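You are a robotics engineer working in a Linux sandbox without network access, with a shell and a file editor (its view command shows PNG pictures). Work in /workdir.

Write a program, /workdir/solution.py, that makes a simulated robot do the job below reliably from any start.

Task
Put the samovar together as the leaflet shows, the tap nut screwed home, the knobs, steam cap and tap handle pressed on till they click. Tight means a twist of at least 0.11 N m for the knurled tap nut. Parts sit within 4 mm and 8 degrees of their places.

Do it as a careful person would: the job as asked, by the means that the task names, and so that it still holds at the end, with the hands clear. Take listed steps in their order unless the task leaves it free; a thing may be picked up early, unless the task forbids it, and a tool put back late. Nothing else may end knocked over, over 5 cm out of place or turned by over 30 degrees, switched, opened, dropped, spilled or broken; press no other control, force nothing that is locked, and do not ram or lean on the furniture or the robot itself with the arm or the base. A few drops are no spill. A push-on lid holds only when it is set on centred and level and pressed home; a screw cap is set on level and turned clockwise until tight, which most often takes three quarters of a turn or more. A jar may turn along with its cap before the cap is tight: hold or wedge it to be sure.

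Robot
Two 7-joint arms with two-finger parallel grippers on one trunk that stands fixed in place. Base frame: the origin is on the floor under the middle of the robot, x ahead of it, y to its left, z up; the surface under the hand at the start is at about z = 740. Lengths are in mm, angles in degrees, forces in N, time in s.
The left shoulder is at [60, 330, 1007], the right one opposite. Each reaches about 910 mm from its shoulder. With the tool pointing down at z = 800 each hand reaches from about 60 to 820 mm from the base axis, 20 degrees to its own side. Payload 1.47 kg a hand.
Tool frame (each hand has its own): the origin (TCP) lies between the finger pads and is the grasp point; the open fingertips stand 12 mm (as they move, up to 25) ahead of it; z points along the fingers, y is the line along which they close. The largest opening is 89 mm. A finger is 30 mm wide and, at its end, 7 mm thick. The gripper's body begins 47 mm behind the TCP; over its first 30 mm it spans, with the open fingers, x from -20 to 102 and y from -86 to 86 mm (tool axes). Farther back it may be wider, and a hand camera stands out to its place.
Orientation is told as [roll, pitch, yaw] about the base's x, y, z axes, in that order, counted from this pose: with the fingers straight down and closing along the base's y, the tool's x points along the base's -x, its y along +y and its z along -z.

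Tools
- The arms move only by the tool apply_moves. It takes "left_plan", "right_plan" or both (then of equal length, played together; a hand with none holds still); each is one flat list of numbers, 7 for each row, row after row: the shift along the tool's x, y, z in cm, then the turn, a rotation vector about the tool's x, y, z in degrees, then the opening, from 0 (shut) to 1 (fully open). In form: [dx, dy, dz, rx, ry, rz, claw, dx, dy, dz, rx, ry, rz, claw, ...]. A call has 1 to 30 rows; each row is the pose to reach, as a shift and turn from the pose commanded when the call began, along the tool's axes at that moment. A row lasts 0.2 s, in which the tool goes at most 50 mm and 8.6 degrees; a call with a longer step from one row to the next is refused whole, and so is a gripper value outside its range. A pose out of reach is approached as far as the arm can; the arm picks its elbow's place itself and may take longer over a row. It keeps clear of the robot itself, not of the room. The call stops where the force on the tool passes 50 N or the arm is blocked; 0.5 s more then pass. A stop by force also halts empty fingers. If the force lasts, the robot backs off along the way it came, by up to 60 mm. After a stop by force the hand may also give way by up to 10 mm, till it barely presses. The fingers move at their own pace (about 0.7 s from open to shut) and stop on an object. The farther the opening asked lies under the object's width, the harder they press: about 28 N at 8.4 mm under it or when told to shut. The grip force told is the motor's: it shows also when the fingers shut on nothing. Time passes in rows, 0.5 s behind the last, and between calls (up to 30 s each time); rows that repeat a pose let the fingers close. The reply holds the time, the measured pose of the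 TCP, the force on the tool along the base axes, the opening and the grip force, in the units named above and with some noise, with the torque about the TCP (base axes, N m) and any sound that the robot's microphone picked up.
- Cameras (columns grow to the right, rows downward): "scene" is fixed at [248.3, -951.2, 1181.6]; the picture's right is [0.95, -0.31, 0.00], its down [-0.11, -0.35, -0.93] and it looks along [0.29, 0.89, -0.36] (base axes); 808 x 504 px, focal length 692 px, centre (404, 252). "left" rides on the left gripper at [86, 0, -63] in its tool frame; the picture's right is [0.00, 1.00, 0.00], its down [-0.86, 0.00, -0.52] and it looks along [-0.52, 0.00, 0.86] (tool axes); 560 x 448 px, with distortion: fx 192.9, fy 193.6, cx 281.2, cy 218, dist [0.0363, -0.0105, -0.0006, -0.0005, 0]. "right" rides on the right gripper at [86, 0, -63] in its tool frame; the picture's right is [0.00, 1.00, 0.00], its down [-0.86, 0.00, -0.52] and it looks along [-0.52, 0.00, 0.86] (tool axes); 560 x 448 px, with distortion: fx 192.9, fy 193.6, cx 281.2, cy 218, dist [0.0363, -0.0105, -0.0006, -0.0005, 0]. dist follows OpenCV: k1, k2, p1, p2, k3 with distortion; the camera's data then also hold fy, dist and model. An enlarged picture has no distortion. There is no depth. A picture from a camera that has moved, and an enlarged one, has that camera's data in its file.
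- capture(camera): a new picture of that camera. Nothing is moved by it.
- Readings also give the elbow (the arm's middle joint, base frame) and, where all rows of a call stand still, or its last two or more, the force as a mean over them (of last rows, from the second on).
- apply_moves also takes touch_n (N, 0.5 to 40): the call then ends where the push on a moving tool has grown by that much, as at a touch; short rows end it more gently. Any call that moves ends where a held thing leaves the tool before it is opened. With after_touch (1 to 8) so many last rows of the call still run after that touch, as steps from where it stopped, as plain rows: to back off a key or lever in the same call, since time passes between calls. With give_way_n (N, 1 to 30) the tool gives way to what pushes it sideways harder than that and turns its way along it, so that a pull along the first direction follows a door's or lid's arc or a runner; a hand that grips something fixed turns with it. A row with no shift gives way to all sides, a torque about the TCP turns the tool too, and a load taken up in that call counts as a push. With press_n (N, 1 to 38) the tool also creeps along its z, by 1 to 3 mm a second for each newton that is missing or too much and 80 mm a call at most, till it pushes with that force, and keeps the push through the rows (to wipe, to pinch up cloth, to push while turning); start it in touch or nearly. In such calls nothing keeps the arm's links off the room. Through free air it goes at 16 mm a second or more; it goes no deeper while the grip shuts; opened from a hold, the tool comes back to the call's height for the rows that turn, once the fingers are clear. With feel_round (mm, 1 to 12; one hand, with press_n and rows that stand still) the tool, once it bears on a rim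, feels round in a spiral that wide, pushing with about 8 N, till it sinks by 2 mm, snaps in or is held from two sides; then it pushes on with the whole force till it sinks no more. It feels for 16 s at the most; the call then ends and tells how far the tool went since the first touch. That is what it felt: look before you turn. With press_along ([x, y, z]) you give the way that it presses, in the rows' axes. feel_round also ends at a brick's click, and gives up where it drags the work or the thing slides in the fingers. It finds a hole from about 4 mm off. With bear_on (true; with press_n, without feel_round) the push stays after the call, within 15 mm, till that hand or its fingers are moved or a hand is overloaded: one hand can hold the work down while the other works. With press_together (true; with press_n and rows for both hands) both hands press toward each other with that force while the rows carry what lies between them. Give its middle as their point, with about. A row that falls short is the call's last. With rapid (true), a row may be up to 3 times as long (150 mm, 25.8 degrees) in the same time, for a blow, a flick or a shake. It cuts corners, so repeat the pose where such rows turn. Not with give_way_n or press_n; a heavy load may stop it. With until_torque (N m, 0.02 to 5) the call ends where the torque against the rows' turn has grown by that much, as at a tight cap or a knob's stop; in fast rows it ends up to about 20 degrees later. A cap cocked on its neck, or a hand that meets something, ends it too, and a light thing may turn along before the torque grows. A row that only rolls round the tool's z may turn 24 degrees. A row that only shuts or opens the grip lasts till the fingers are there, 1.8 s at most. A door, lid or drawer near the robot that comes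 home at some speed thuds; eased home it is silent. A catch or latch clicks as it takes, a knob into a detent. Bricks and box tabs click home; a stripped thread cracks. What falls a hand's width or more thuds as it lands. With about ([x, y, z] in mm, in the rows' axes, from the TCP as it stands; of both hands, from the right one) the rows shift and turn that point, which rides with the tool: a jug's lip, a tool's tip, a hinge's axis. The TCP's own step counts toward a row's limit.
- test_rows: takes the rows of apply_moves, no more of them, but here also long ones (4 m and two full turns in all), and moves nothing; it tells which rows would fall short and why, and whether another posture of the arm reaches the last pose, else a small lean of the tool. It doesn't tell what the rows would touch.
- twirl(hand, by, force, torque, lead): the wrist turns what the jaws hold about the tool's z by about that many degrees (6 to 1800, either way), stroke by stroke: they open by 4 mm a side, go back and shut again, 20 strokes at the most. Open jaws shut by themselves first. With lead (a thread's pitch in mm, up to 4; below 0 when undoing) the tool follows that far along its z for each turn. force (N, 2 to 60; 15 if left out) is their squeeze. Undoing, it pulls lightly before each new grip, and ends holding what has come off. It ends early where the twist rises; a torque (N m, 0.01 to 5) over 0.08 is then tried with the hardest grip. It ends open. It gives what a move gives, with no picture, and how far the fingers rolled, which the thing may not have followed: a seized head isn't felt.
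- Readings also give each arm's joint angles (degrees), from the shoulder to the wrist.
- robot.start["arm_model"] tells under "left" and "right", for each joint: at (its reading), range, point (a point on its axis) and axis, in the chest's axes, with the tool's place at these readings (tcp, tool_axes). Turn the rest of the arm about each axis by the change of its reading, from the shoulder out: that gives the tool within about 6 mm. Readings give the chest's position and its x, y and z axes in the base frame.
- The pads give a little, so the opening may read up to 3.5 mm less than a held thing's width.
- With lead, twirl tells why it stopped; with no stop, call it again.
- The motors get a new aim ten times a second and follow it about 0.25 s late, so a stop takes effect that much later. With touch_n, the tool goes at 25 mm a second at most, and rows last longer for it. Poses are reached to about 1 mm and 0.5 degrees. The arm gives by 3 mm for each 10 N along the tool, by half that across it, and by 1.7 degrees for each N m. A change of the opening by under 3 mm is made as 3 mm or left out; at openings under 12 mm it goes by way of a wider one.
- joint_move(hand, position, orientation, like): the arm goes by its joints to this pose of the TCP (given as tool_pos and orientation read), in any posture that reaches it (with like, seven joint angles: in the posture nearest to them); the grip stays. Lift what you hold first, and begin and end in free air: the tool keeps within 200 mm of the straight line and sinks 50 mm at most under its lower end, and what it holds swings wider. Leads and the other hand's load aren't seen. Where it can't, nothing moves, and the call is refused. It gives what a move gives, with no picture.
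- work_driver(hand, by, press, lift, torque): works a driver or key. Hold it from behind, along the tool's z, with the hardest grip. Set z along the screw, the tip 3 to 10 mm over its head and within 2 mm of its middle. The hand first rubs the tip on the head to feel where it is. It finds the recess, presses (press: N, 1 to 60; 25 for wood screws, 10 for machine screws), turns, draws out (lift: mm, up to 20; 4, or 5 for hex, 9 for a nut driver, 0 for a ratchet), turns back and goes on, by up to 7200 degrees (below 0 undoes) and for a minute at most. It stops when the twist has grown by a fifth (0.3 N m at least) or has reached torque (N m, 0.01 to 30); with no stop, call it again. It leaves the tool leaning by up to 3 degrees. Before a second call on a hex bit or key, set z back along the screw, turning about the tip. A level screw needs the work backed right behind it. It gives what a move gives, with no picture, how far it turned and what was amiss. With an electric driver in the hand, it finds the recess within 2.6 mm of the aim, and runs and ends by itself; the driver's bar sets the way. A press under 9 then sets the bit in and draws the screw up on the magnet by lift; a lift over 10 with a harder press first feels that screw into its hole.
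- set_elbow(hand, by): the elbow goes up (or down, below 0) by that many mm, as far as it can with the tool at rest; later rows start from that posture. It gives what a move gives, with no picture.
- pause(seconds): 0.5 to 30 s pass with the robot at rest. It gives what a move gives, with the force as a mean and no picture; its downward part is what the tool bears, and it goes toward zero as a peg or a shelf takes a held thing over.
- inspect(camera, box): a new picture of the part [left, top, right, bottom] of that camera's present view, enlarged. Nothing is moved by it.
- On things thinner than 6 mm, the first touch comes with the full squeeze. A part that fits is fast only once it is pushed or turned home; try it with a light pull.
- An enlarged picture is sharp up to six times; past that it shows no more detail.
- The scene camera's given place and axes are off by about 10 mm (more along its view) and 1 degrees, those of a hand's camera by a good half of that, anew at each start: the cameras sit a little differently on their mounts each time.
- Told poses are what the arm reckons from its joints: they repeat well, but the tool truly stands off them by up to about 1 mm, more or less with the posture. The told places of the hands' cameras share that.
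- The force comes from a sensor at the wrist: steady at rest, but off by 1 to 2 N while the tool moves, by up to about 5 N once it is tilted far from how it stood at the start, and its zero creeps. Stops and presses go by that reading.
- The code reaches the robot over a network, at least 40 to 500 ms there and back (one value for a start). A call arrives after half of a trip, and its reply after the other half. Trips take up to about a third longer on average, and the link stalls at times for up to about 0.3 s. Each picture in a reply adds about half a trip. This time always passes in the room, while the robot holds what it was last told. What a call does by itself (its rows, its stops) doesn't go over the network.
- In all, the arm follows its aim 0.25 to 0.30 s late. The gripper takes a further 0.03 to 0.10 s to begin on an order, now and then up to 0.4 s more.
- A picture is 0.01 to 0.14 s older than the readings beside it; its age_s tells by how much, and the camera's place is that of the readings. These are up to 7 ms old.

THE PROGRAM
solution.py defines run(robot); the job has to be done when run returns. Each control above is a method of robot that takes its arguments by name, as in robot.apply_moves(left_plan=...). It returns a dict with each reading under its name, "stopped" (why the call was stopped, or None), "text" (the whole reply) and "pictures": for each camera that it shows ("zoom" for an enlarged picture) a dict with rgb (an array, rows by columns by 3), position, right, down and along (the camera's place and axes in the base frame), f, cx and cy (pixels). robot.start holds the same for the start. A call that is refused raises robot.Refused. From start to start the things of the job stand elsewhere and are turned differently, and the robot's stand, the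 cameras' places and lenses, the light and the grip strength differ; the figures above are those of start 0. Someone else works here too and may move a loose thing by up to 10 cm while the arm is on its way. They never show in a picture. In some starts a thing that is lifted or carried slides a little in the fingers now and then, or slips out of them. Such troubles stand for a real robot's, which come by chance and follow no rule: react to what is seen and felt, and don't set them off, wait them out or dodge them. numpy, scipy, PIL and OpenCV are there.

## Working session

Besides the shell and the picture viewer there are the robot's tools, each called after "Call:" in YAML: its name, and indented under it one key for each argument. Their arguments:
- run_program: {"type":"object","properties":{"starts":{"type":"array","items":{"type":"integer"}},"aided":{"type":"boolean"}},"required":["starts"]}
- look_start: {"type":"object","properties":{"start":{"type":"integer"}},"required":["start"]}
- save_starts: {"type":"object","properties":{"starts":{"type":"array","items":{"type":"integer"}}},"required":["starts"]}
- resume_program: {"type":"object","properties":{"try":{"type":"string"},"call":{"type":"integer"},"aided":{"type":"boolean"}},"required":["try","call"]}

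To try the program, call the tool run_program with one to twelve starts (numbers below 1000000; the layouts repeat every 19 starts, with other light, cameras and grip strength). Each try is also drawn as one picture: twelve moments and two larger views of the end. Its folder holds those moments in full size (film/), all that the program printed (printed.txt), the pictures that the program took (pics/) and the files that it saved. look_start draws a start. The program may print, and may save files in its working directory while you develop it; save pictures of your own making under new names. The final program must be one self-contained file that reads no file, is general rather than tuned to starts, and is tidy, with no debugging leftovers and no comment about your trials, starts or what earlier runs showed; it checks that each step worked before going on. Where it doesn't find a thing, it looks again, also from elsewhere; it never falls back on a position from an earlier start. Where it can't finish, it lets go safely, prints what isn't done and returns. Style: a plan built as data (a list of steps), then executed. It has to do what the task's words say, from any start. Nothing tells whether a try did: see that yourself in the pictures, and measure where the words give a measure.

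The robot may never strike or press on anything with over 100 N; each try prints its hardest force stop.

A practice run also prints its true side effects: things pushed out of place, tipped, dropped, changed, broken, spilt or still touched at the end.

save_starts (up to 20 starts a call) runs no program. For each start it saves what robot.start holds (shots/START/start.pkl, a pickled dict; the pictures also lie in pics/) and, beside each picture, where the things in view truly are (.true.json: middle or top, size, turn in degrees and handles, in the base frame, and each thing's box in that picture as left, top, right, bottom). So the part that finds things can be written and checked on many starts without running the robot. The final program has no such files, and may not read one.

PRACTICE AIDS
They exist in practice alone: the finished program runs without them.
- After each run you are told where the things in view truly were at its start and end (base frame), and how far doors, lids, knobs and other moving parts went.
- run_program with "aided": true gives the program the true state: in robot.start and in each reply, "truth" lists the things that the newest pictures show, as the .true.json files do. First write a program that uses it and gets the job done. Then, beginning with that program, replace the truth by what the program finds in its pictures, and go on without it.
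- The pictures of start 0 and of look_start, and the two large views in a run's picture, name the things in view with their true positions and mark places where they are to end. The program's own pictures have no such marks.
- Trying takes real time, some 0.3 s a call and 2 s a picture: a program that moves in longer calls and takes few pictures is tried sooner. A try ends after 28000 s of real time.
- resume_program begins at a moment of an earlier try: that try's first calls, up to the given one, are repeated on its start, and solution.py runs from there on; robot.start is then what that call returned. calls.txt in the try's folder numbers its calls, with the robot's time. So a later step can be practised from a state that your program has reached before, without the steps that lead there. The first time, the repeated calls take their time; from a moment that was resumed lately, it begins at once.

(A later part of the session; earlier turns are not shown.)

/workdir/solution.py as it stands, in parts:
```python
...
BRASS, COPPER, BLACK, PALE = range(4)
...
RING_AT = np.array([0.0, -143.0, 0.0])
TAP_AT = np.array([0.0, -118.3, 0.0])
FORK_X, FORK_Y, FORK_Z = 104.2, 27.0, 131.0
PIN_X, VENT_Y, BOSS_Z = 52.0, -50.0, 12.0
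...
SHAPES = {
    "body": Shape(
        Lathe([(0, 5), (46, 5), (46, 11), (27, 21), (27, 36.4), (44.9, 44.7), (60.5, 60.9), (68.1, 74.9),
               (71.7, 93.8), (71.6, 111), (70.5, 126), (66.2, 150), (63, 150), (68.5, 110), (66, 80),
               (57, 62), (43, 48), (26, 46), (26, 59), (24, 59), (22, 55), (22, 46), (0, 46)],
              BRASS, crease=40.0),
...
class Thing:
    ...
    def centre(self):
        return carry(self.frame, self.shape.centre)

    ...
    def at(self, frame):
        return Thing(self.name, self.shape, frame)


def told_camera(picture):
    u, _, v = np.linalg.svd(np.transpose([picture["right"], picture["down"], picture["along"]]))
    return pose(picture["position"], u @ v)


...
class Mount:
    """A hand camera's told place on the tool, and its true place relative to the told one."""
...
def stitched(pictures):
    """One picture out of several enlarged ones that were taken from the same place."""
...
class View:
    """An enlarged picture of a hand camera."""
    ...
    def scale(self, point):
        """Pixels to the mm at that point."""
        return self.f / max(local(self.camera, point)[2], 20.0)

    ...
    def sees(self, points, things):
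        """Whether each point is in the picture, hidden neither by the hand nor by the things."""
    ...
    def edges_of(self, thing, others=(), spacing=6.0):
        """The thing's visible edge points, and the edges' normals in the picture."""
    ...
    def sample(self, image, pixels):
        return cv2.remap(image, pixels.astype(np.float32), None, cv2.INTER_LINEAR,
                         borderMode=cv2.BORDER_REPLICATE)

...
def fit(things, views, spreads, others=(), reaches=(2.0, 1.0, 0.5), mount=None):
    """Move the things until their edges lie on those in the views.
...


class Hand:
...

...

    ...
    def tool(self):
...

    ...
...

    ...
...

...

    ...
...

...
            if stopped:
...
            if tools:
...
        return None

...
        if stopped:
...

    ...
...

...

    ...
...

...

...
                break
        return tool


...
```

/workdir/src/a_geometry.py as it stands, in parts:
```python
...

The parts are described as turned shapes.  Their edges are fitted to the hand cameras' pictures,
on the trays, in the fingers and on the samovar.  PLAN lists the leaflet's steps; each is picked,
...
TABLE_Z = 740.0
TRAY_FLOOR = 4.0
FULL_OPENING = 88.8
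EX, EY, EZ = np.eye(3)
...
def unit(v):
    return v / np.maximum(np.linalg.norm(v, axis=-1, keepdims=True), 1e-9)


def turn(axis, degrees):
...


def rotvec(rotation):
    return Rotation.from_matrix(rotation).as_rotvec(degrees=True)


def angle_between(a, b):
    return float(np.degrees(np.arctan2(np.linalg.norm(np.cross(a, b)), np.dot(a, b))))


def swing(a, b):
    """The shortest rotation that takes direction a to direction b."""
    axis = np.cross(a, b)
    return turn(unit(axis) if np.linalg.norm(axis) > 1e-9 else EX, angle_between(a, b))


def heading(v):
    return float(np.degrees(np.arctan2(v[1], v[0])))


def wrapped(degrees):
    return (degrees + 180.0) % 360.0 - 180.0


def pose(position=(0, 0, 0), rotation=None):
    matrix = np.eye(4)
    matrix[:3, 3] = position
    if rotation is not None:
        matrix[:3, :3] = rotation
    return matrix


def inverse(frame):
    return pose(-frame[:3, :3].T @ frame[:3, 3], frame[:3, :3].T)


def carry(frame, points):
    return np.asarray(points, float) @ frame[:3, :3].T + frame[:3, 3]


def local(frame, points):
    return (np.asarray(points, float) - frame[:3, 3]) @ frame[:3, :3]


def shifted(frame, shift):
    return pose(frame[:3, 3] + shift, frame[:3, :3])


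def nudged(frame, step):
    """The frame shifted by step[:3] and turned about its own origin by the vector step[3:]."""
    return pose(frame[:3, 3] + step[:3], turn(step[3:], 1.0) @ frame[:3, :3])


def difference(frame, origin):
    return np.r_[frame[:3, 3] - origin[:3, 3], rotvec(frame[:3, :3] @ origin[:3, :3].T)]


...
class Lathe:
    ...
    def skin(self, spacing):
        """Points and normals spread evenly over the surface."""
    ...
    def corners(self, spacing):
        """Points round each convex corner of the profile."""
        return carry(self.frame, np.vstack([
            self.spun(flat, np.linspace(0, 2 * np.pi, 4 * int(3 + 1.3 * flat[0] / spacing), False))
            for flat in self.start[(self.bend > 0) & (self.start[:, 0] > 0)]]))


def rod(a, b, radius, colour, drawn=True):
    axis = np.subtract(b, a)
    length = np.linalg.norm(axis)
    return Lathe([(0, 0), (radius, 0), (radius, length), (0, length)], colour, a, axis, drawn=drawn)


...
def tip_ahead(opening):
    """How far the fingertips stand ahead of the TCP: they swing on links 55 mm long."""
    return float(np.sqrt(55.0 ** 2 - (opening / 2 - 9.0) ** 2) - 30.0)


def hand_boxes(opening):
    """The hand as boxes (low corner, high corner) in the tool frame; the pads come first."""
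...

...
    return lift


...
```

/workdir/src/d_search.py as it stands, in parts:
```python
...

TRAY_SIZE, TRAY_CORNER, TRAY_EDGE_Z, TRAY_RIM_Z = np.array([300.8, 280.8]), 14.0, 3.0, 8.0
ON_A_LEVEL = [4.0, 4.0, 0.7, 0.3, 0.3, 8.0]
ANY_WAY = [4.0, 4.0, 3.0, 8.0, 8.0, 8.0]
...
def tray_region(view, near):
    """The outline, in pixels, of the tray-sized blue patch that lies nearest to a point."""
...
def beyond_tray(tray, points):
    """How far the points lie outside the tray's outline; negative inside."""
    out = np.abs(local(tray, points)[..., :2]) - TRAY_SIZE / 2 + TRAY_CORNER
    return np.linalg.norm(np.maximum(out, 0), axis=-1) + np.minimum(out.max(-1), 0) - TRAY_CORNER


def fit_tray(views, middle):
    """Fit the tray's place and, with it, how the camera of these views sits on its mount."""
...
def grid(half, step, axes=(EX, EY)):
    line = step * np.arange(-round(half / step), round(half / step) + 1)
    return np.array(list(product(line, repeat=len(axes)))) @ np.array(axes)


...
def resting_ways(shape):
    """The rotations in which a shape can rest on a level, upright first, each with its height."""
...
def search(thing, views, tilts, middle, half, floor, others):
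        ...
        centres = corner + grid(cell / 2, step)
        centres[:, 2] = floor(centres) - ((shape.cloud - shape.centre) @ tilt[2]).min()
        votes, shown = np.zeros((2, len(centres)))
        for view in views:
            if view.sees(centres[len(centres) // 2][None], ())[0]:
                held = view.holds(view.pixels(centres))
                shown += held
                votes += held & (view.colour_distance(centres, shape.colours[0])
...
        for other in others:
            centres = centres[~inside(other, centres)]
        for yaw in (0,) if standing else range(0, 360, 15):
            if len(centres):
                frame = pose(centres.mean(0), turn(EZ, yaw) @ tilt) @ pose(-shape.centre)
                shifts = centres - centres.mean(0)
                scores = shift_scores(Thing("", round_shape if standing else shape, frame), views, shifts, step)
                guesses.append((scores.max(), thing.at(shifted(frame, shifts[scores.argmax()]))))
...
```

View /workdir/v/a.jpg

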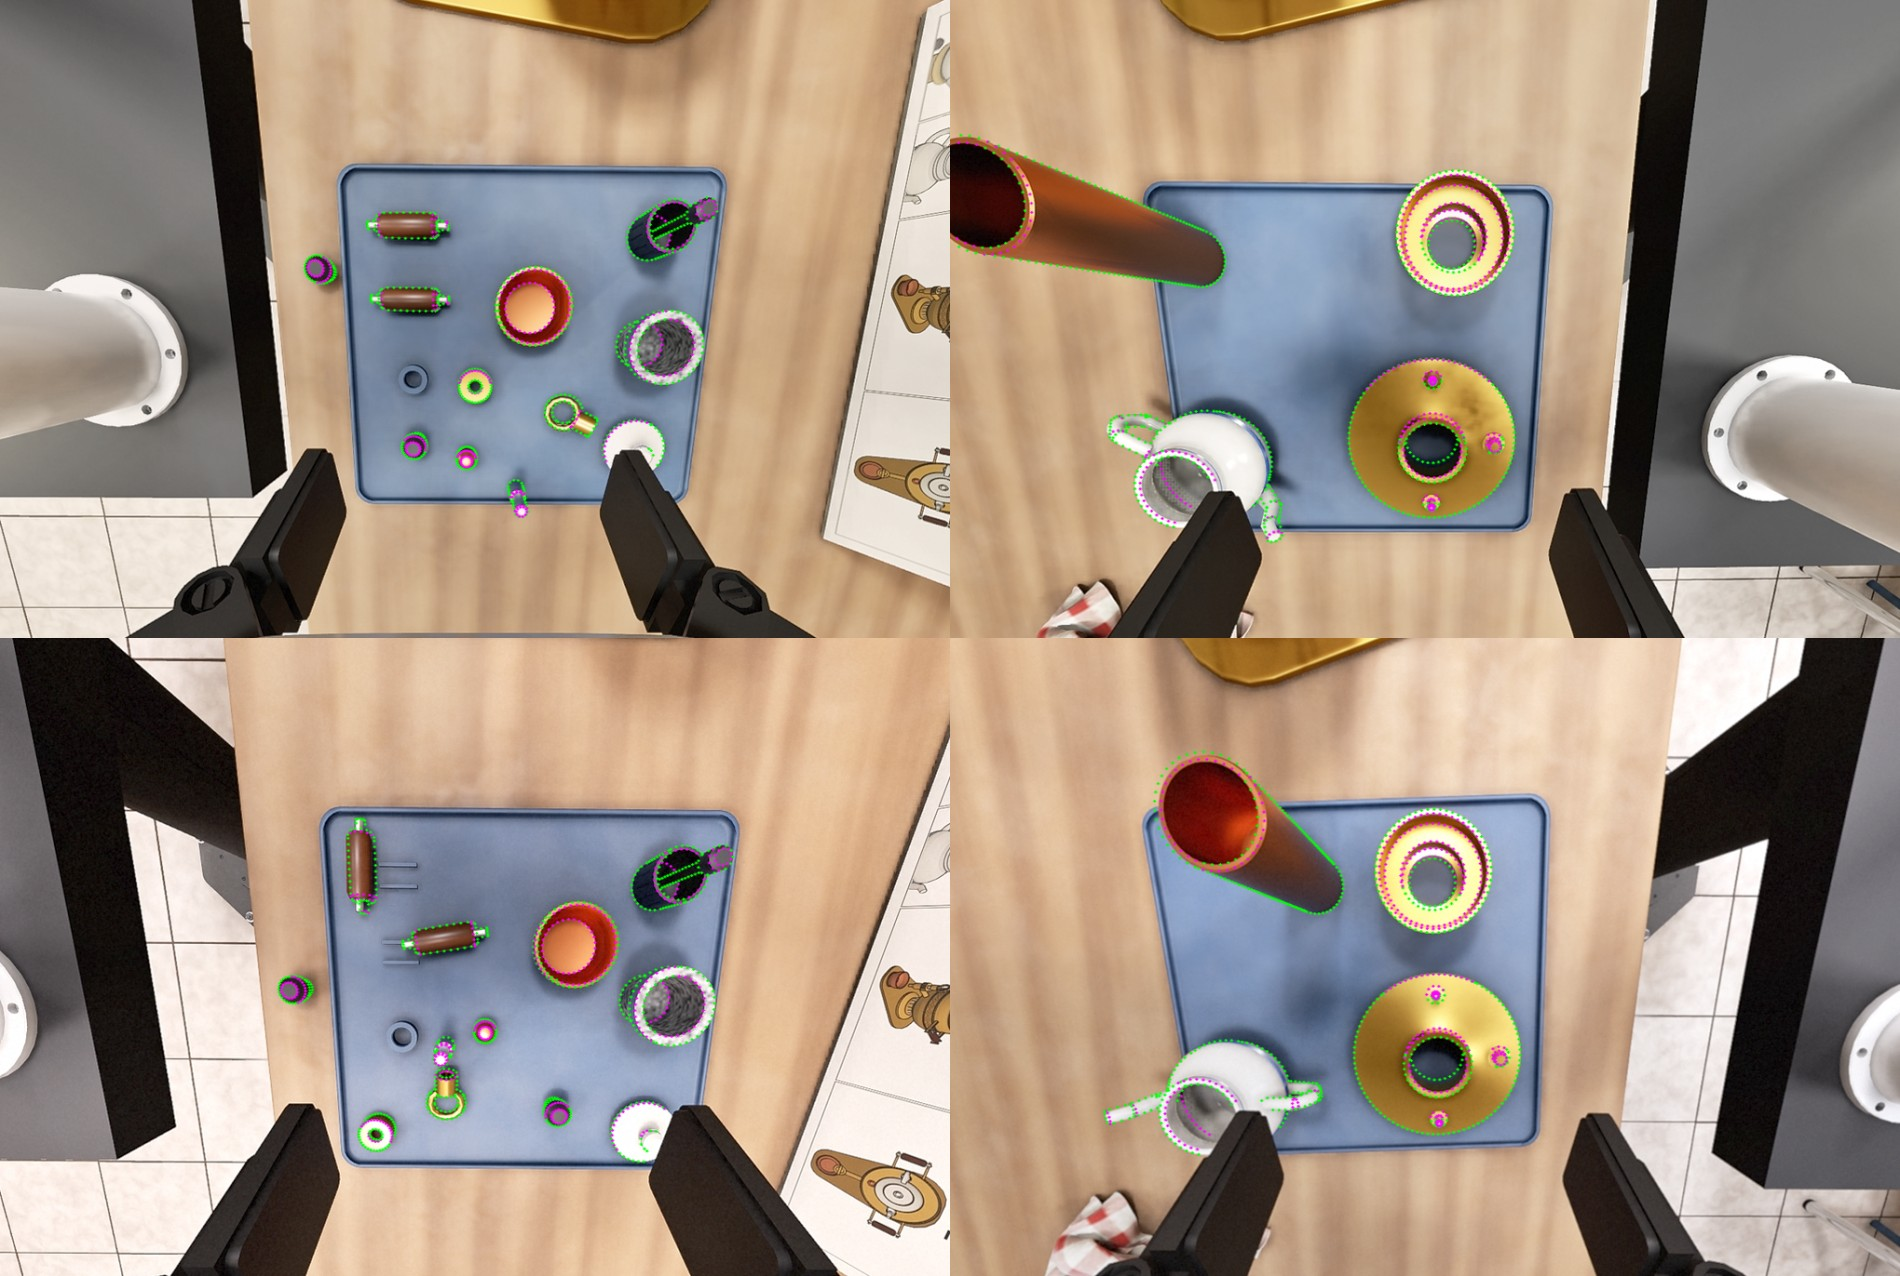

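```bash
cd /workdir; python3 - <<'E'
import re
s=open('src/a_geometry.py').read()
s=s.replace("return Rotation.from_rotvec(np.asarray(axis, float) * degrees, degrees=True).as_matrix()","return cv2.Rodrigues(np.radians(np.asarray(axis, float) * degrees))[0]")
i=s.index('def box_distances')
s=s[:i]+'''def needed_lift(tool, boxes, cloud, margin):
    """How far the tool has to rise till its boxes keep the margin from the cloud, and from then on."""
    points = local(tool, cloud[np.linalg.norm(cloud[:, :2] - tool[:2, 3], axis=1) < 320])
    down, lift = 1e-9 - tool[2, :3], -np.inf
    for low, high in boxes + [[-margin], [margin]]:
        first, second = (low - points) / down, (high - points) / down
        enter, leave = np.minimum(first, second).max(1), np.maximum(first, second).min(1)
        lift = leave[enter < leave].max(initial=lift)
    return lift


def lowest(tool, boxes):
    return tool[2, 3] + (boxes * tool[2, :3]).min(1).sum(1).min()


'''
open('src/a_geometry.py','w').write(s)
s=open('src/d_search.py').read()
s=s.replace("np.array([303.0, 283.0])","np.array([300.8, 280.8])")
s=s.replace("< min(0.7 * shape.radius, 25) * view.scale(centres[0]))","< min(0.7 * shape.radius, 25 if standing else 8) * view.scale(centres[0]))")
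s=s.replace("        centres = centres[votes > 0.6 * shown]","        centres = centres[(votes > 0.6 * shown) & (shown >= min(2, len(views)))]")
open('src/d_search.py','w').write(s)
E
cat > src/e_hand.py <<'E'
# ---------------------------------------------------------------- the hands

FINGERS_DOWN = np.diag([-1.0, 1.0, -1.0])
ROW_MM, ROW_DEGREES, MOST_ROWS = 42.0, 8.2, 26
WRIST_BACK, WRIST_OFFSET, ARM_SPAN, WRIST_LIMIT = 247.0, 76.0, (150.0, 636.0), 165.0


class Trouble(Exception):
    """Something did not go as planned."""


class Hand:
    def __init__(self, robot, side):
        self.robot, self.side = robot, side
        self.sign = 1 if side == "left" else -1
        self.reply = robot.start
        self.shoulder = np.add(robot.start["chest position"], robot.start["arm_model"][side]["point"][0])
        self.lens = robot.start["pictures"][side]
        self.mount = Mount(inverse(self.tool) @ told_camera(self.lens))
        self.opening = FULL_OPENING
        self.held = self.hold = None

    def reading(self, name):
        return np.array(self.reply[f"{self.side}_{name}"], float)

    @property
    def tool(self):
        roll, pitch, yaw = self.reading("orientation")
        return pose(self.reading("tool_pos"), turn(EZ, yaw) @ turn(EY, pitch) @ turn(EX, roll) @ FINGERS_DOWN)

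    @property
    def width(self):
        return float(self.reading("gripper_width"))

    def heard(self, sound):
        return sound in self.reply["text"].lower()

    def outward(self, tool):
        away = tool[:3, 3] - self.shoulder
        return unit(away - tool[:3, 2] * (away @ tool[:3, 2]))

    def wrist_angle(self, tool):
        """About where the last joint stands at that pose, counted about the tool's z."""
        return -heading(self.outward(tool) @ tool[:3, :3])

    def strain(self, tool):
        """0 for a pose that the arm takes with ease, rising to infinity out of its reach."""
        wrist = tool[:3, 3] - WRIST_BACK * tool[:3, 2] - WRIST_OFFSET * self.outward(tool)
        span, angle = np.linalg.norm(wrist - self.shoulder), abs(self.wrist_angle(tool))
        if span > ARM_SPAN[1] or angle > WRIST_LIMIT:
            return np.inf
        return max(0, span - ARM_SPAN[1] + 25) / 10 + max(0, ARM_SPAN[0] - span) / 10 + max(0, angle - 135) / 20

    def note(self, reply):
        self.reply = reply
        if self.held:
            self.held.frame = self.tool @ self.hold
        return reply["stopped"]

    def rows(self, tools):
        back = inverse(self.tool)
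        return [float(value) for tool in tools for value in (
            *(back @ tool)[:3, 3] / 10, *rotvec((back @ tool)[:3, :3]), self.opening / FULL_OPENING)]

    def play(self, tools, **options):
        return self.note(self.robot.apply_moves(**{f"{self.side}_plan": self.rows(tools)}, **options))

    def move(self, *waypoints, rest=2, pace=1.0, **options):
        """Go through the waypoints in straight lines; tells why the move was stopped, if it was."""
        tools, last = [], self.tool
        for waypoint in waypoints:
            step = difference(waypoint, last)
            count = int(max(np.linalg.norm(step[:3]) / ROW_MM, np.linalg.norm(step[3:]) / ROW_DEGREES) / pace) + 1
            tools += [nudged(last, step * (k + 1) / count) for k in range(count)]
            last = waypoint
        while tools:
            turned = [np.linalg.norm(difference(tool, self.tool)[3:]) > 165 for tool in tools[:MOST_ROWS]]
            count = turned.index(True) if any(turned) else len(turned)
            batch, tools = tools[:count], tools[count:]
            stopped = self.play(batch + batch[-1:] * (0 if tools else rest), **options)
            if stopped:
                return stopped
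            if tools:
                tools.insert(0, batch[-1])
        return None

    def go(self, *waypoints, **options):
        """A move through free air."""
        stopped = self.move(*waypoints, **options)
        if stopped:
            raise Trouble(f"the {self.side} hand was stopped: {stopped}")

    def rise(self, height, **options):
        self.go(shifted(self.tool, height * EZ), **options)

    def open_to(self, opening):
        self.opening = float(np.clip(opening, 0, FULL_OPENING))
        self.play([self.tool])

    def press(self, force, rows=4, **options):
        """Push straight down with that force."""
        return self.play([self.tool] * rows, press_n=force, press_along=(-self.tool[2, :3]).tolist(), **options)

    def way_to(self, goal):
        """Poses from here to the goal, with the wrist turning the way that its range allows."""
        start = self.tool
        joint = -self.sign * self.reading("joint angles")[6]
        now = joint + wrapped(self.wrist_angle(start) - joint)
        lean = rotvec(swing(start[:3, 2], goal[:3, 2]))
        roll = heading(goal[:3, 0] @ turn(lean, 1.0) @ start[:3, :3])
        roll += 360 * round((self.wrist_angle(goal) - now - roll) / 360)
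        shift = goal[:3, 3] - start[:3, 3]
        count = int(max(np.linalg.norm(shift[:2]) / 30, np.hypot(roll, np.linalg.norm(lean)) / (ROW_DEGREES - 0.2))) + 1
        return [pose(start[:3, 3] + s * shift, turn(lean, s) @ start[:3, :3] @ turn(EZ, s * roll))
                for s in np.linspace(0, 1, count + 1)]

    def picture(self, box):
        return self.robot.inspect(camera=self.side, box=[int(round(v)) for v in box])["pictures"]["zoom"]

    def look_round(self):
        """The camera's whole view ahead of the fingers, twice enlarged."""
        boxes = [(x, y, x + 288, y + 230) for x, y in product((0, 272), (0, 120))]
        return View(stitched([self.picture(box) for box in boxes]), self.mount, self.width)

    def look_at(self, points, margin=8.0):
        """An enlarged view that holds the points."""
        seen = local(self.tool @ self.mount.told @ self.mount.error, points)
        seen[:, 2] = np.maximum(seen[:, 2], 30)
        size = np.array(self.lens["rgb"].shape[1::-1])
        pixels = np.clip([self.lens["cx"], self.lens["cy"]] + self.lens["f"] * seen[:, :2] / seen[:, 2:], 0, size)
        extent = np.ptp(pixels, axis=0) + 2 * margin * self.lens["f"] / seen[:, 2].mean()
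        half = size / 2 * np.clip((extent / size).max(), 1 / 6, 1)
        middle = np.clip((pixels.min(0) + pixels.max(0)) / 2, half, size - half)
        return View(self.picture([*(middle - half), *(middle + half)]), self.mount, self.width)

    def viewpoint(self, point, distance, wrist, pitch=10.0):
        """The pose from which the camera looks down on a point, with the wrist about at that angle."""
        for pull in range(0, 400, 20):
            rotation = turn(EZ, heading(point - self.shoulder) + 180 - wrist) @ turn(EY, pitch) @ FINGERS_DOWN
            eye = point - distance * rotation @ unit(np.array([-0.35, 0, 1]))
            tool = pose(eye - rotation @ self.mount.told[:3, 3], rotation)
            tool = shifted(tool, pull * unit((self.shoulder - point) * [1, 1, 0]))
            if self.strain(tool) < 2:
                break
        return tool


E
cat > src/f_plan.py <<'E'
# ---------------------------------------------------------------- the plan

@dataclass(frozen=True)
class Hold:
    """How a kind of part is gripped: across `width`, between the heights `low` and `high` on it."""
    width: float
    low: float
    high: float
    symmetry: int = 15
    lies: float = 0.0


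HOLDS = {
    "drip bowl": Hold(58, 18, 27),
    "tap cone": Hold(10, 29, 46),
    "tap nut": Hold(27, 3, 12),
    "tap handle": Hold(6.2, 20, 42, symmetry=180, lies=103),
    "grip": Hold(18, 31, 31, lies=90),
    "fire tube": Hold(42, 115, 140),
    "basket": Hold(12.8, 63, 74),
    "lid": Hold(52, 18.5, 30, symmetry=360),
    "steam cap": Hold(17, 2.5, 10),
    "knob": Hold(20, 6, 18),
    "crown": Hold(76, 29, 42),
    "teapot": Hold(54, 59, 70, symmetry=360),
    "strainer": Hold(53, 37.5, 45),
    "teapot lid": Hold(16.5, 17, 26),
}


@dataclass(frozen=True)
class Step:
    """One part put in its place.

    seat is the part's place in the frame of the thing it goes `on`; `guide` is the thing that the
    camera aims by.  The part comes down from `hover` mm above its seat, after a level move of
    `slide` if something hangs over the seat.  A part that hides its seat is held `aside` for the look.
    """
    part: str
    on: str
    seat: np.ndarray
    guide: str
    hover: float
    fix: str = "set"
    slide: tuple = (0, 0, 0)
    aside: float = 0.0


ALONG_Y = turn(EX, -90)
PLAN = [
    Step("drip bowl", "body", pose(RING_AT + 4 * EZ), "body", 7.5, slide=(0, -24, 0)),
    Step("tap cone", "body", pose(TAP_AT + 66 * EZ), "body", 30),
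    Step("tap nut", "body", pose(TAP_AT + 79 * EZ), "tap cone", 45, fix="screw"),
    Step("tap handle", "body", pose(TAP_AT + 99 * EZ), "tap cone", 22, fix="click"),
    Step("grip", "body", pose((-FORK_X, -31, FORK_Z), ALONG_Y), "body", 18),
    Step("grip", "body", pose((FORK_X, -31, FORK_Z), ALONG_Y), "body", 18),
    Step("fire tube", "body", pose(46 * EZ), "body", 22),
    Step("basket", "fire tube", pose(80 * EZ), "fire tube", 72),
    Step("lid", "body", pose(145 * EZ), "body", 68, aside=95),
    Step("steam cap", "lid", pose((0, VENT_Y, BOSS_Z)), "lid", 18, fix="click"),
    Step("knob", "lid", pose((-PIN_X, 0, BOSS_Z)), "lid", 19, fix="click"),
    Step("knob", "lid", pose((PIN_X, 0, BOSS_Z)), "lid", 19, fix="click"),
    Step("crown", "fire tube", pose(130 * EZ), "fire tube", 36),
    Step("teapot", "body", pose(208 * EZ), "crown", 20, aside=70),
    Step("strainer", "teapot", pose(34 * EZ), "teapot", 48),
    Step("teapot lid", "strainer", pose(39 * EZ), "strainer", 24),
]


E
cat > src/g_bench.py <<'E'
# ---------------------------------------------------------------- the bench: what is where

FOUND = 0.45
LARGE_PARTS = ("lid", "teapot", "fire tube", "crown")


class Bench:
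    """What the robot knows of the table, and how its hands get about over it."""

    def __init__(self, robot):
        self.hands = [Hand(robot, "right"), Hand(robot, "left")]
        names = sorted(["body"] + [step.part for step in PLAN], key=lambda name: -SHAPES[name].radius)
        self.things = [Thing(name, SHAPES[name], seated=name == "body") for name in names]
        self.body = self.things[0]
        self.trays = []
        self.fixtures = [rod(hand.shoulder - 280 * EZ, hand.shoulder + 60 * EZ, 75, PALE).skin(15.0)[0]
                         for hand in self.hands]
        self.parked = set()

    def known(self, *but):
        return [thing for thing in self.things if thing.frame is not None and thing not in but]

    def seated(self, name):
        return next(thing for thing in self.things if thing.seated and thing.name == name)

    def floor(self, points):
        return TABLE_Z + TRAY_FLOOR * np.any([beyond_tray(tray, points) < 0 for tray in self.trays], axis=0)

    def cloud(self, *but):
        return np.vstack(self.fixtures + [carry(thing.frame, thing.shape.cloud) for thing in self.known(*but)])

    def travel(self, hand, goal, margin=10.0):
        """Take the hand to the goal: straight up and down at the ends, and no higher than needed."""
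        for other in self.hands:
            if other is not hand and other not in self.parked:
                self.park(other)
        self.parked.discard(hand)
        self.cross(hand, goal, margin)

    def cross(self, hand, goal, margin):
        boxes, cloud = hand_boxes(hand.width if hand.held else hand.opening), self.cloud(hand.held)
        if hand.held:
            load = carry(hand.hold, hand.held.shape.cloud)
            boxes = np.vstack([boxes, [[load.min(0), load.max(0)]]])
        way = hand.way_to(goal)
        heights = np.array([tool[2, 3] + max(needed_lift(tool, boxes, cloud, margin),
                                             TABLE_Z + TRAY_RIM_Z + margin - lowest(tool, boxes)) for tool in way])
        heights = np.max([heights, np.r_[heights[1:], goal[2, 3]], np.r_[way[0][2, 3], heights[:-1]]], axis=0)
        if not hand.held:
            heights = np.maximum(heights, [tool[2, 3] for tool in way])
        heights = np.minimum(np.maximum.accumulate(heights), np.maximum.accumulate(heights[::-1])[::-1])
        raised = [shifted(tool, (height - tool[2, 3]) * EZ) for tool, height in zip(way, heights)]
        hand.go(*raised[int(heights[0] < way[0][2, 3] + 1):], goal)

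    def park(self, hand):
        wrist = np.clip(hand.wrist_angle(hand.tool), -120, 120)
        rotation = turn(EZ, hand.sign * 30 + 180 - wrist) @ FINGERS_DOWN
        self.cross(hand, pose(hand.shoulder + [270, hand.sign * 155, 70], rotation), 25.0)
        self.parked.add(hand)

    def find_tray(self, hand):
        for ahead, aside in ((390, -30), (500, -30), (300, 60)):
            near = np.r_[hand.shoulder[:2] + [ahead, hand.sign * aside], TABLE_Z]
            self.travel(hand, hand.viewpoint(near, 420, hand.sign * 135), 25.0)
            middle, _ = tray_region(View(hand.picture((0, 0, 560, 448)), hand.mount, hand.width), near)
            if middle is not None:
                return np.r_[middle, TABLE_Z]
        raise Trouble(f"no tray is to be seen on the {hand.side}")

    def survey(self, hand):
        """Look at this hand's tray from all round; find its camera's true place, and the things."""
        middle, views = self.find_tray(hand), []
        for wrist, pitch, distance in ((135, 0, 340), (50, 25, 320), (-40, 0, 340), (-125, 20, 320)):
            self.travel(hand, hand.viewpoint(middle, distance, hand.sign * wrist, pitch), 25.0)
            views.append(hand.look_round())
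        tray = fit_tray(views, middle[:2])
        if tray is None:
            raise Trouble(f"the tray on the {hand.side} could not be measured")
        self.trays.append(tray)
        ground = carry(tray, grid(200, 4))
        beyond = beyond_tray(tray, ground)
        self.fixtures.append(ground[np.abs(beyond + 3) < 3] + TRAY_RIM_Z * EZ)
        wood = np.vstack([view.sample(view.rgb, view.pixels(ground[(beyond > 10) & view.sees(ground, ())])[None])[0]
                          for view in views])
        hand.mount.balance = np.array([195.0, 152.0, 113.0]) / np.median(wood, axis=0)
        found = [thing for thing in self.things[1:] if (thing.name in LARGE_PARTS) == (hand.sign > 0)
                 and self.locate(thing, views, tray[:3, 3], 240, usual=True)]
        standing = [thing for thing in found if thing.lean < 5]
        for thing in standing:
            thing.frame[2, 3] = self.floor(thing.frame[:3, 3])
        fit(standing, views, [[3, 3, 0.02, 0.05, 0.05, 3]] * len(standing), self.known(),
            reaches=(2.5, 2, 1.5, 1, 1, 1), mount=hand.mount)
        for thing in found:
            if thing not in standing:
                settle(thing, views, ANY_WAY, self.known(thing), turns=[turn(EZ, a) for a in (-8, 0, 8)])

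    def locate(self, thing, views, middle, half, usual):
        """Search the views for the thing, lying the usual way or any way; tells whether it is found."""
        tilts = [turn(EX, HOLDS[thing.name].lies if thing.name in HOLDS else 0)] if usual else resting_ways(thing.shape)
        found = search(thing, views, tilts, middle, half, self.floor, self.known(thing))
        if found and found[0][0] > FOUND:
            thing.frame = found[0][1]
            return True
        return False

    def find_body(self, hand):
        between = np.mean([tray[:3, 3] for tray in self.trays], axis=0)
        views = []
        for wrist in (110, 20, -70, -130):
            self.travel(hand, hand.viewpoint(between + 80 * EZ, 320, wrist), 25.0)
            views.append(hand.look_at(between + grid(150, 150) + 50 * EZ))
            if len(views) > 1 and self.locate(self.body, views, between, 160, usual=True):
                return
        raise Trouble("the samovar's body is not to be seen")

    def look_for(self, thing, hand):
        """Search for a thing that is not where it was: near there first, then over both trays."""
        places = [] if thing.frame is None else [(np.r_[thing.centre[:2], TABLE_Z], hand, 160)]
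        places += sorted(((tray[:3, 3], owner, 240) for tray, owner in zip(self.trays, self.hands[::-1])),
                         key=lambda place: place[1] is not hand)
        thing.frame = None
        for middle, looker, half in places:
            looker.open_to(FULL_OPENING)
            views = []
            for wrist in sorted((-110, 0, 110), key=lambda angle: abs(angle - looker.wrist_angle(looker.tool))):
                self.travel(looker, looker.viewpoint(middle, half + 110, wrist), 25.0)
                views.append(looker.look_round())
                if len(views) > 1 and self.locate(thing, views, middle, half, usual=len(views) == 2):
                    return
        raise Trouble(f"the {thing.name} is not to be seen")


E
cat > src/h_grasp.py <<'E'
# ---------------------------------------------------------------- choosing a grasp

AZIMUTHS = range(0, 360, 15)


@dataclass
class Transfer:
    """A way to take a thing to a goal: the tool's pose on the thing, and the turn of the goal."""
    cost: float
    hand: Hand
    grasp: np.ndarray
    width: float
    opening: float
    twist: np.ndarray


def grasp_on(thing, azimuth, pitch):
    """The tool's pose in the thing's frame and the width between the pads, or None if there's no hold."""
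    hold = HOLDS[thing.name]
    width, slant = hold.width, turn(EY, pitch) @ FINGERS_DOWN
    if thing.name == "grip":
        tips = hold.low * EZ + 5.5 * slant[:, 2] - 14 * abs(np.cos(np.radians(pitch))) * np.sign(slant[0, 2]) * EX
    elif thing.name == "tap handle" and thing.lean > 45:
        if azimuth % 180 != 90:
            return None
        width, tips = 17.0, 9 * EZ + 1.0 * slant[:, 2] + 9 * np.sign(slant[2, 0]) * slant[:, 0] * -1
    elif thing.name == "tap handle" and azimuth % 180:
        return None
    else:
        rim = np.sign(pitch) * -min(8.0, abs(pitch) / 3) * (hold.high - hold.low < 13)
        tips = np.array([-rim, 0, hold.low + 14 * abs(np.sin(np.radians(pitch)))])
    return pose(rotation=turn(EZ, azimuth)) @ pose(tips - tip_ahead(width) * slant[:, 2], slant), width


def crowding(hand, tool, openings, cloud, floor):
    """The cost of taking the hand straight down to that pose: 0 with room to spare, else up to infinity."""
    cost = hand.strain(tool)
    boxes = np.vstack([hand_boxes(opening) for opening in openings])
    if cost == np.inf or tool[2, 2] > -0.45 or lowest(tool, boxes) < floor - 0.5:
        return np.inf
    for margin, penalty in ((12.0, 0), (6.0, 0.7), (3.0, 2), (1.0, 5)):
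        if needed_lift(tool, boxes, cloud, margin) <= 0:
            return cost + penalty
    return np.inf


def plan_transfer(bench, hand, thing, goal, pitches, within=360):
    """The cheapest way for this hand to take the thing from where it is to the goal, or None."""
    hold, best = HOLDS[thing.name], None
    cloud = bench.cloud(thing)
    here = cloud[np.linalg.norm(cloud[:, :2] - thing.centre[:2], axis=1) < 260]
    there = cloud[(np.linalg.norm(cloud[:, :2] - goal[:2, 3], axis=1) < 260) & (cloud[:, 2] > goal[2, 3] + 4)]
    flips = [pose()] + [pose(thing.shape.height * EZ, turn(EX, 180))] * (thing.name == "grip")
    for rank, pitch in pitches:
        if best and best.cost < rank:
            break
        picks, puts = [], []
        for azimuth in AZIMUTHS:
            grasp, width = grasp_on(thing, azimuth, pitch) or (None, None)
            if grasp is None:
                continue
            tool = thing.frame @ grasp
            for spare, penalty in ((22, 0), (10, 1.5)):
                opening = min(width + spare, FULL_OPENING)
                cost = crowding(hand, tool, (opening,), here, bench.floor(thing.centre)) + penalty
                picks.append((cost + angle_between(tool[:3, 2], -EZ) / 30 + 12 * abs(tool[2, 1]),
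                              azimuth, hand.wrist_angle(tool), grasp, width, opening))
                if cost < 1.5:
                    break
            for flip in flips:
                tool = goal @ flip @ grasp
                cost = crowding(hand, tool, (min(width + 10, FULL_OPENING),), there, bench.floor(goal[:3, 3]))
                puts.append((cost + angle_between(tool[:3, 2], -EZ) / 30 + 6 * abs(tool[2, 1]),
                             azimuth, hand.wrist_angle(tool), flip))
        now = hand.wrist_angle(hand.tool)
        for (pick, start, wrist, *held), (put, end, last, flip) in product(picks, puts):
            cost = rank + pick + put + abs(wrist - now) / 300 + abs(last - wrist) / 150
            if (end - start) % min(hold.symmetry, within) == 0 and cost < (best.cost if best else np.inf):
                best = Transfer(cost, hand, *held, flip @ pose(rotation=turn(EZ, end - start)))
    return best


def ranked(middle, offsets):
    """Pitches of the tool round a middle one, to both sides, each with its cost."""
    return sorted({(abs(offset) / 5, side * (middle + offset)) for offset in offsets for side in (-1, 1)})


E
cat > src/i_job.py <<'E'
# ---------------------------------------------------------------- doing the steps

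SEATED_MM, SEATED_DEGREES = 2.0, 5.0
IN_THE_FINGERS = [1.5, 1.5, 0.3, 1.5, 1.5, 2.0]
ON_THE_SAMOVAR = [2.0, 2.0, 0.3, 0.1, 0.1, 0.5]


def levelled(thing):
    """Turn a round thing's frame about its own axis till its x is level."""
    if HOLDS[thing.name].symmetry == 15 and thing.lean > 30:
        up = thing.frame[2, :3]
        thing.frame = thing.frame @ pose(rotation=turn(EZ, heading(up) - 90))


class Assembly:
    def __init__(self, robot):
        self.bench = Bench(robot)

    def prepare(self):
        bench = self.bench
        for hand in bench.hands[::-1]:
            bench.survey(hand)
        bench.find_body(bench.hands[0])

    def seat_of(self, step):
        return self.bench.seated(step.on).frame @ step.seat

    def nearest_hand(self, point):
        return min(self.bench.hands, key=lambda hand: np.linalg.norm(hand.shoulder - point))

    def choose(self, thing, goal):
        levelled(thing)
        pitches = ranked(90, (0, -10, 10)) if thing.name == "grip" else ranked(0, (0, 10, 18, 25, 32))
        ways = [plan_transfer(self.bench, hand, thing, goal, pitches) for hand in self.bench.hands
                if np.linalg.norm(hand.shoulder - thing.centre) < 760]
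        return min(filter(None, ways), key=lambda way: way.cost, default=None)

    def pick(self, thing, way):
        bench, hand = self.bench, way.hand
        hand.opening = way.opening
        tool = thing.frame @ way.grasp
        clear = carry(thing.frame, thing.shape.cloud)[:, 2].max() + 14 - lowest(tool, hand_boxes(way.opening))
        bench.travel(hand, shifted(tool, clear * EZ), 15.0)
        view = hand.look_at(carry(thing.frame, thing.shape.cloud), 14.0)
        before = thing.frame
        if settle(thing, [view], [3, 3, 0.2, 0.2, 0.2, 3] if thing.lean < 5 else [3, 3, 0.4, 1, 1, 4],
                  bench.known(thing), half=6.0) < FOUND:
            bench.look_for(thing, hand)
            raise Trouble(f"the {thing.name} had moved")
        if HOLDS[thing.name].symmetry == 15:
            thing.frame = pose(thing.frame[:3, 3], swing(before[:3, 2], thing.frame[:3, 2]) @ before[:3, :3])
        tool = thing.frame @ way.grasp
        hand.go(shifted(tool, (clear - 8) * EZ), rest=1)
        hand.go(tool, touch_n=8.0, rest=1)
        hand.open_to(0)
        if abs(hand.width - way.width + 1.5) > 3.5:
            hand.open_to(way.opening)
            raise Trouble(f"the fingers missed the {thing.name}")
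        hold = inverse(hand.tool) @ thing.frame
        hand.held, hand.hold = thing, shifted(hold, -carry(hold, thing.shape.centre)[1] * EY)
        hand.rise(15, rest=1)

    def see_held(self, hand, view):
        thing = hand.held
        thing.frame = view.tool @ hand.hold
        score = settle(thing, [view], IN_THE_FINGERS, self.bench.known(thing), half=3.0, axes=view.tool[:3, :1].T)
        if score > 0.35:
            hand.hold = inverse(view.tool) @ thing.frame
        thing.frame = view.tool @ hand.hold

    def see_guide(self, step, views):
        guide = self.bench.seated(step.guide)
        before = guide.frame
        if settle(guide, views, ON_THE_SAMOVAR, self.bench.known(guide), half=3.0) < 0.3:
            guide.frame = before
        return guide.frame @ inverse(before)

    def aim(self, step, way):
        """The held part's goal, centred on the guide where the two share an axis."""
        seat, guide = self.seat_of(step) @ way.twist, self.bench.seated(step.guide)
        if step.guide in ("body", "lid"):
            return seat
        return shifted(seat, (carry(guide.frame, guide.shape.height * EZ) - seat[:3, 3]) * [1, 1, 0])

    def bring(self, step, way):
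        bench, hand, thing = self.bench, way.hand, way.hand.held
        slide = bench.seated(step.on).frame[:3, :3] @ step.slide
        over = shifted(self.aim(step, way), step.hover * EZ) @ inverse(hand.hold)
        if step.aside:
            aside = over[:3, 1] * step.aside * np.sign(over[:3, 1] @ (hand.tool - over)[:3, 3])
            bench.travel(hand, shifted(over, aside))
            guide = bench.seated(step.guide)
            self.see_guide(step, [hand.look_at(carry(guide.frame, guide.shape.lathes[0].corners(20.0)))])
            hand.go(shifted(self.aim(step, way), step.hover * EZ) @ inverse(hand.hold))
        else:
            bench.travel(hand, shifted(over, slide))
        for _ in range(3):
            goal = self.aim(step, way)
            points = [carry(frame, thing.shape.cloud) for frame in (thing.frame, goal)]
            view = hand.look_at(np.vstack(points), 40.0 if thing.name == "fire tube" else 8.0)
            self.see_held(hand, view)
            if not step.aside:
                self.see_guide(step, [view])
            goal = shifted(self.aim(step, way), step.hover * EZ)
            if HOLDS[thing.name].symmetry == 15:
                goal = pose(goal[:3, 3], swing(thing.frame[:3, 2], goal[:3, 2]) @ thing.frame[:3, :3])
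            miss = difference(goal, thing.frame)
            if np.linalg.norm(miss[:2]) < 0.35 and np.linalg.norm(miss[3:]) < 1.0:
                break
            hand.go(goal @ inverse(thing.frame) @ hand.tool)

    def proud(self, step, way):
        """How far the held part stands above its seat."""
        return way.hand.held.centre[2] - carry(self.seat_of(step), way.hand.held.shape.centre)[2]

    def lower(self, step, way):
        hand = way.hand
        hand.move(shifted(hand.tool, -(self.proud(step, way) + 2.5) * EZ), touch_n=3.0, pace=0.1, rest=0)

    def let_go(self, hand, spare=10.0):
        hand.held = None
        hand.open_to(hand.width + 2 + spare)
        hand.rise(30)

    def set(self, step, way):
        self.lower(step, way)
        if self.proud(step, way) > SEATED_MM:
            way.hand.press(8.0, feel_round=3.0)

    def click(self, step, way):
        self.lower(step, way)
        way.hand.press(36.0, rows=8)

    def screw(self, step, way):
        self.lower(step, way)

    def check(self, step, way, thing):
        view = way.hand.look_at(carry(thing.frame, thing.shape.cloud), 12.0)
        settle(thing, [view], [2, 2, 0.5, 1, 1, 2], self.bench.known(thing), half=3.0)

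    def free_spots(self, thing, near):
        bench = self.bench
        cloud = bench.cloud(thing)[::3, :2]
        spots = np.vstack([carry(tray, grid(100, 20)) for tray in bench.trays]) + TRAY_FLOOR * EZ
        room = np.array([np.linalg.norm(cloud - spot[:2], axis=1).min() for spot in spots])
        return spots[np.argsort(np.linalg.norm(spots - near, axis=1) / 10 - np.minimum(room, 50))]

    def stand_up(self, thing):
        bench, hand = self.bench, self.nearest_hand(thing.centre)
        levelled(thing)
        for spot in [np.r_[thing.centre[:2], bench.floor(thing.centre)], *self.free_spots(thing, thing.centre)[:6]]:
            way = plan_transfer(bench, hand, thing, pose(spot), ranked(56, (0, -6, 6)), within=15)
            if way:
                break
        else:
            raise Trouble(f"there is no room to stand the {thing.name} up")
        self.pick(thing, way)

    def do(self, step):
        bench = self.bench
        thing = next(thing for thing in bench.things if thing.name == step.part and not thing.seated)
        if thing.frame is None:
            bench.look_for(thing, bench.hands[thing.name in LARGE_PARTS])
        way = self.choose(thing, self.seat_of(step))
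        self.pick(thing, way)
        self.bring(step, way)
        getattr(self, step.fix)(step, way)
        self.let_go(way.hand)
        self.check(step, way, thing)
        thing.seated = True


def run(robot):
    assembly = Assembly(robot)
    assembly.prepare()
    for step in PLAN:
        assembly.do(step)
E
cat > dev/debug.py <<'E'


# ======== development wrapper (not part of the final program)
import pickle, time, sys, base64, traceback
np.set_printoptions(suppress=True, precision=2, linewidth=200)
class DBG: calls=0; t0=time.time(); f=None; n=0; truth=None; A=None; t=0
def log(*a):
    if DBG.f is None: DBG.f=open('log.txt','w')
    print(f'[{DBG.calls} {DBG.t:.0f}s r{time.time()-DBG.t0:.0f}]',*a,file=DBG.f,flush=True)
TN={'copper drip bowl':'drip bowl','tap cone':'tap cone','wooden handle grip':'grip','copper fire tube':'fire tube','charcoal basket':'basket','samovar lid':'lid','samovar crown':'crown','china teapot':'teapot','tea strainer':'strainer','china teapot lid':'teapot lid','knurled tap nut':'tap nut','tap handle':'tap handle','black lid knob':'knob','samovar body':'body'}
class Spy:
    def __init__(s,r): s.r=r; s.start=r.start; s.Refused=r.Refused
    def __getattr__(s,n):
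        def f(**k):
            r=getattr(s.r,n)(**k); DBG.calls+=1; DBG.t=r.get('t',DBG.t)
            if r.get('truth'): DBG.truth=r['truth']
            if n not in('inspect','capture'):
                h='left' if 'left_plan' in k or k.get('hand')=='left' else 'right'
                ex=[l for l in r['text'].split('\n') if not l.startswith(('left_','right_','chest','t:')) and 'joints allow' not in l]
                o={a:(b if np.isscalar(b) else '.') for a,b in k.items() if not a.endswith('_plan')}
                if h+'_tool_pos' in r: log('   ',h[0],len(k.get(h+'_plan',[]))//7,o or '',r[h+'_tool_pos'],r[h+'_orientation'],'F',r[h+'_contact_force'],'Tz',r[h+'_wrist_torque'][2],'w',r[h+'_gripper_width'],r[h+'_grip_force'],'j7',r[h+'_joint angles'][6],'|'.join(ex))
                else: log('   ',n,'|'.join(ex))
            return r
        return f
def draw(view,things,gamma=.7):
    im=(255*(view.rgb/255.)**gamma).astype('u1')
    for t in things[0]:
        P,n,o=view.edges_of(t,things[1])
        for q,oo in zip(view.pixels(P),o): cv2.circle(im,(int(q[0]*16),int(q[1]*16)),14,(0,255,0) if oo else (255,0,255),-1,cv2.LINE_AA,4)
    return im
def terr(t):
    c=t.centre if t.name!='body' else carry(t.frame,[0,-54,75])
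    L=[(c-q['centre'],q['tilt'],q['yaw']) for q in DBG.truth or [] if TN.get(q['name'])==t.name]
    return min(L,key=lambda e:np.linalg.norm(e[0]),default='')
_settle=settle
def settle(thing,views,spread,others=(),**k):
    b=thing.frame; s=_settle(thing,views,spread,others,**k); who=sys._getframe(1).f_code.co_name
    if who!='search':
        DBG.n+=1; name=f'o{DBG.calls:03d}_{DBG.n}_{who}_{thing.name.replace(" ","")}'
        log('  see',who,thing.name,round(s,2),'moved',difference(thing.frame,b),'at',thing.frame[:3,3],'lean %.1f'%thing.lean,'err',terr(thing))
        cv2.imwrite(name+'.jpg',draw(views[-1],([thing],others))[...,::-1])
        v=views[-1]; pickle.dump(dict(png=cv2.imencode('.jpg',v.rgb,[1,97,cv2.IMWRITE_JPEG_SAMPLING_FACTOR,cv2.IMWRITE_JPEG_SAMPLING_FACTOR_444])[1],f=v.f,middle=v.middle,told=v.told,mount=vars(v.mount),opening=v.opening,name=thing.name,before=b,after=thing.frame,spread=spread,k=k,others=[(o.name,o.frame) for o in others],truth=DBG.truth),open(name+'.pk','wb'))
    return s
_search=search
def search(thing,*a):
    r=_search(thing,*a); log('  search',thing.name,np.array([x[0] for x in r[:4]]),*((r[0][1][:3,3],'lean %.0f'%thing.at(r[0][1]).lean,terr(thing.at(r[0][1]))) if r else ())); return r
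_pt=plan_transfer
def plan_transfer(bench,hand,thing,*a,**k):
    w=_pt(bench,hand,thing,*a,**k); log('  plan',thing.name,hand.side,w and ('cost %.1f pitch %.0f open %.0f'%(w.cost,angle_between(w.grasp[:3,2],-EZ),w.opening))); return w
def snapshot(tag):
    b=DBG.A.bench
    S=dict(things=[(t.frame,t.seated) for t in b.things],bench={k:v for k,v in vars(b).items() if k not in('things','hands','body','parked')},parked=[h.side for h in b.parked],calls=DBG.calls,
       hands=[dict(mount=vars(h.mount),opening=h.opening,hold=h.hold,held=b.things.index(h.held) if h.held else None,reply={k:v for k,v in h.reply.items() if k not in('pictures','truth')}) for h in b.hands])
    pickle.dump(S,open(f'state{DBG.calls}.pkl','wb')); log('== state',tag)
def restore(robot,path,start):
    S=pickle.loads(base64.b64decode(path)); st=pickle.loads(base64.b64decode(start))
    for p in st['pictures'].values(): p['rgb']=np.zeros(p['rgb'],'u1')
    robot.start=st; A=DBG.A=Assembly(robot); b=A.bench; DBG.calls=S['calls']
    for t,(f,s) in zip(b.things,S['things']): t.frame,t.seated=f,s
    vars(b).update(S['bench']); b.parked={h for h in b.hands if h.side in S['parked']}
    for h,d in zip(b.hands,S['hands']):
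        vars(h.mount).update(d['mount']); h.opening=d['opening']; h.hold=d['hold']; h.held=None if d['held'] is None else b.things[d['held']]; h.reply=d['reply']
    return A
def _wrap(name):
    g=getattr(Assembly,name)
    def f(self,*a,**k):
        DBG.A=self
        if name=='do': snapshot(a[0].part); log('mounts',*[difference(h.mount.error,pose()) for h in self.bench.hands]) if a[0] is PLAN[0] else 0
        try: r=g(self,*a,**k)
        except Trouble as e: log('!! trouble in',name,e); raise
        if name=='proud': log('  proud %.2f'%r)
        return r
    setattr(Assembly,name,f)
for _n in ('do','proud'): _wrap(_n)
_run=run
def run(robot):
    try: main(Spy(robot))
    except Exception: log(traceback.format_exc()); print(traceback.format_exc()[-900:])
    if DBG.A: snapshot('end')
def main(robot): _run(robot)
E
cat > build.py <<'E'
# build.py [clean] | [main.py [run_dir call]]
import sys,glob,pickle,base64,re
s=''.join(open(f).read() for f in sorted(glob.glob('/workdir/src/*.py'))); a=sys.argv[1:]
if a!=['clean']:
    s+=open('/workdir/dev/debug.py').read()
    if len(a)>1:
        st=pickle.load(open('/workdir/shots/0/start.pkl','rb'))
        for p in st['pictures'].values(): p['rgb']=p['rgb'].shape
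        s+='STATE=%r,%r\n'%(base64.b64encode(open(f'/workdir/runs/{a[1]}/state{a[2]}.pkl','rb').read()),base64.b64encode(pickle.dumps(st)))
    if a: s+=open(a[0]).read()
compile(s,'solution.py','exec'); open('/workdir/solution.py','w').write(s)
E
cat > dev/main.py <<'E'
def main(robot):
    A=DBG.A=Assembly(robot); A.prepare()
    h=A.bench.hands[0]
    for k in range(4):
        h.note(robot.pause(seconds=.5)); log((inverse(h.tool)@told_camera(h.picture((0,0,100,80))))[:3,3])
    for s in PLAN[:2]: A.do(s)
    snapshot('nut')
    for s in PLAN[4:]: A.do(s)
E
python3 build.py dev/main.py
```

```text
(no output)
```

Call:
run_program:
  starts: [18]
  aided: true

```text
start 18: the program ran to its end; ended at 620 s after 300 calls; force stops 0; side effects: none; picture: runs/008_start18/film.png
truly, at the start (base frame, mm): samovar body middle [416.0, -30.0, 815.0], turned -88.0 degrees; copper drip bowl middle [411.0, -291.0, 757.0], turned -2.0 degrees; tap cone middle [404.0, -449.0, 767.0], turned -136.0 degrees; wooden handle grip middle [315.0, -230.0, 754.0], turned -90.0 degrees; wooden handle grip middle [315.0, -285.0, 754.0], turned -90.0 degrees; copper fire tube middle [530.0, 189.0, 814.0], turned -94.0 degrees; charcoal basket middle [505.0, -235.0, 782.0], turned -90.0 degrees; samovar lid middle [353.0, 334.0, 759.0], turned -91.0 degrees; samovar crown middle [338.0, 183.0, 765.0], turned 45.0 degrees; china teapot middle [522.0, 345.0, 779.0], turned 145.0 degrees; tea strainer middle [505.0, -320.0, 766.0], turned -90.0 degrees; china teapot lid middle [505.0, -410.0, 759.0], turned -90.0 degrees; knurled tap nut middle [367.0, -355.0, 750.0], turned -112.0 degrees; tap handle middle [447.0, -381.0, 751.0], turned -113.0 degrees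; black lid knob middle [245.0, -263.0, 751.0], turned -11.0 degrees; black lid knob middle [316.0, -406.0, 755.0], turned -143.0 degrees
truly, at the end (base frame, mm): samovar body middle [416.0, -30.0, 815.0], turned -88.0 degrees; copper drip bowl middle [326.0, -32.0, 759.0], turned 43.0 degrees; tap cone middle [351.0, -32.0, 829.0], turned -67.0 degrees; wooden handle grip middle [475.0, -133.0, 870.0], turned -88.0 degrees; wooden handle grip middle [468.0, 75.0, 870.0], turned -89.0 degrees; copper fire tube middle [470.0, -29.0, 862.0], turned -119.0 degrees; charcoal basket middle [471.0, -30.0, 908.0], turned -65.0 degrees; samovar lid middle [471.0, -29.0, 899.0], turned -89.0 degrees; samovar crown middle [470.0, -30.0, 941.0], turned 26.0 degrees; china teapot middle [469.0, -31.0, 987.0], turned -89.0 degrees; tea strainer middle [469.0, -30.0, 1008.0], turned -49.0 degrees; china teapot lid middle [470.0, -30.0, 1039.0], turned -44.0 degrees; knurled tap nut middle [367.0, -353.0, 750.0], turned -112.0 degrees; tap handle middle [447.0, -379.0, 751.0], turned -113.0 degrees; black lid knob middle [471.0, -81.0, 908.0], turned 59.0 degrees; black lid knob middle [470.0, 23.0, 909.0], turned -85.0 degrees
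```

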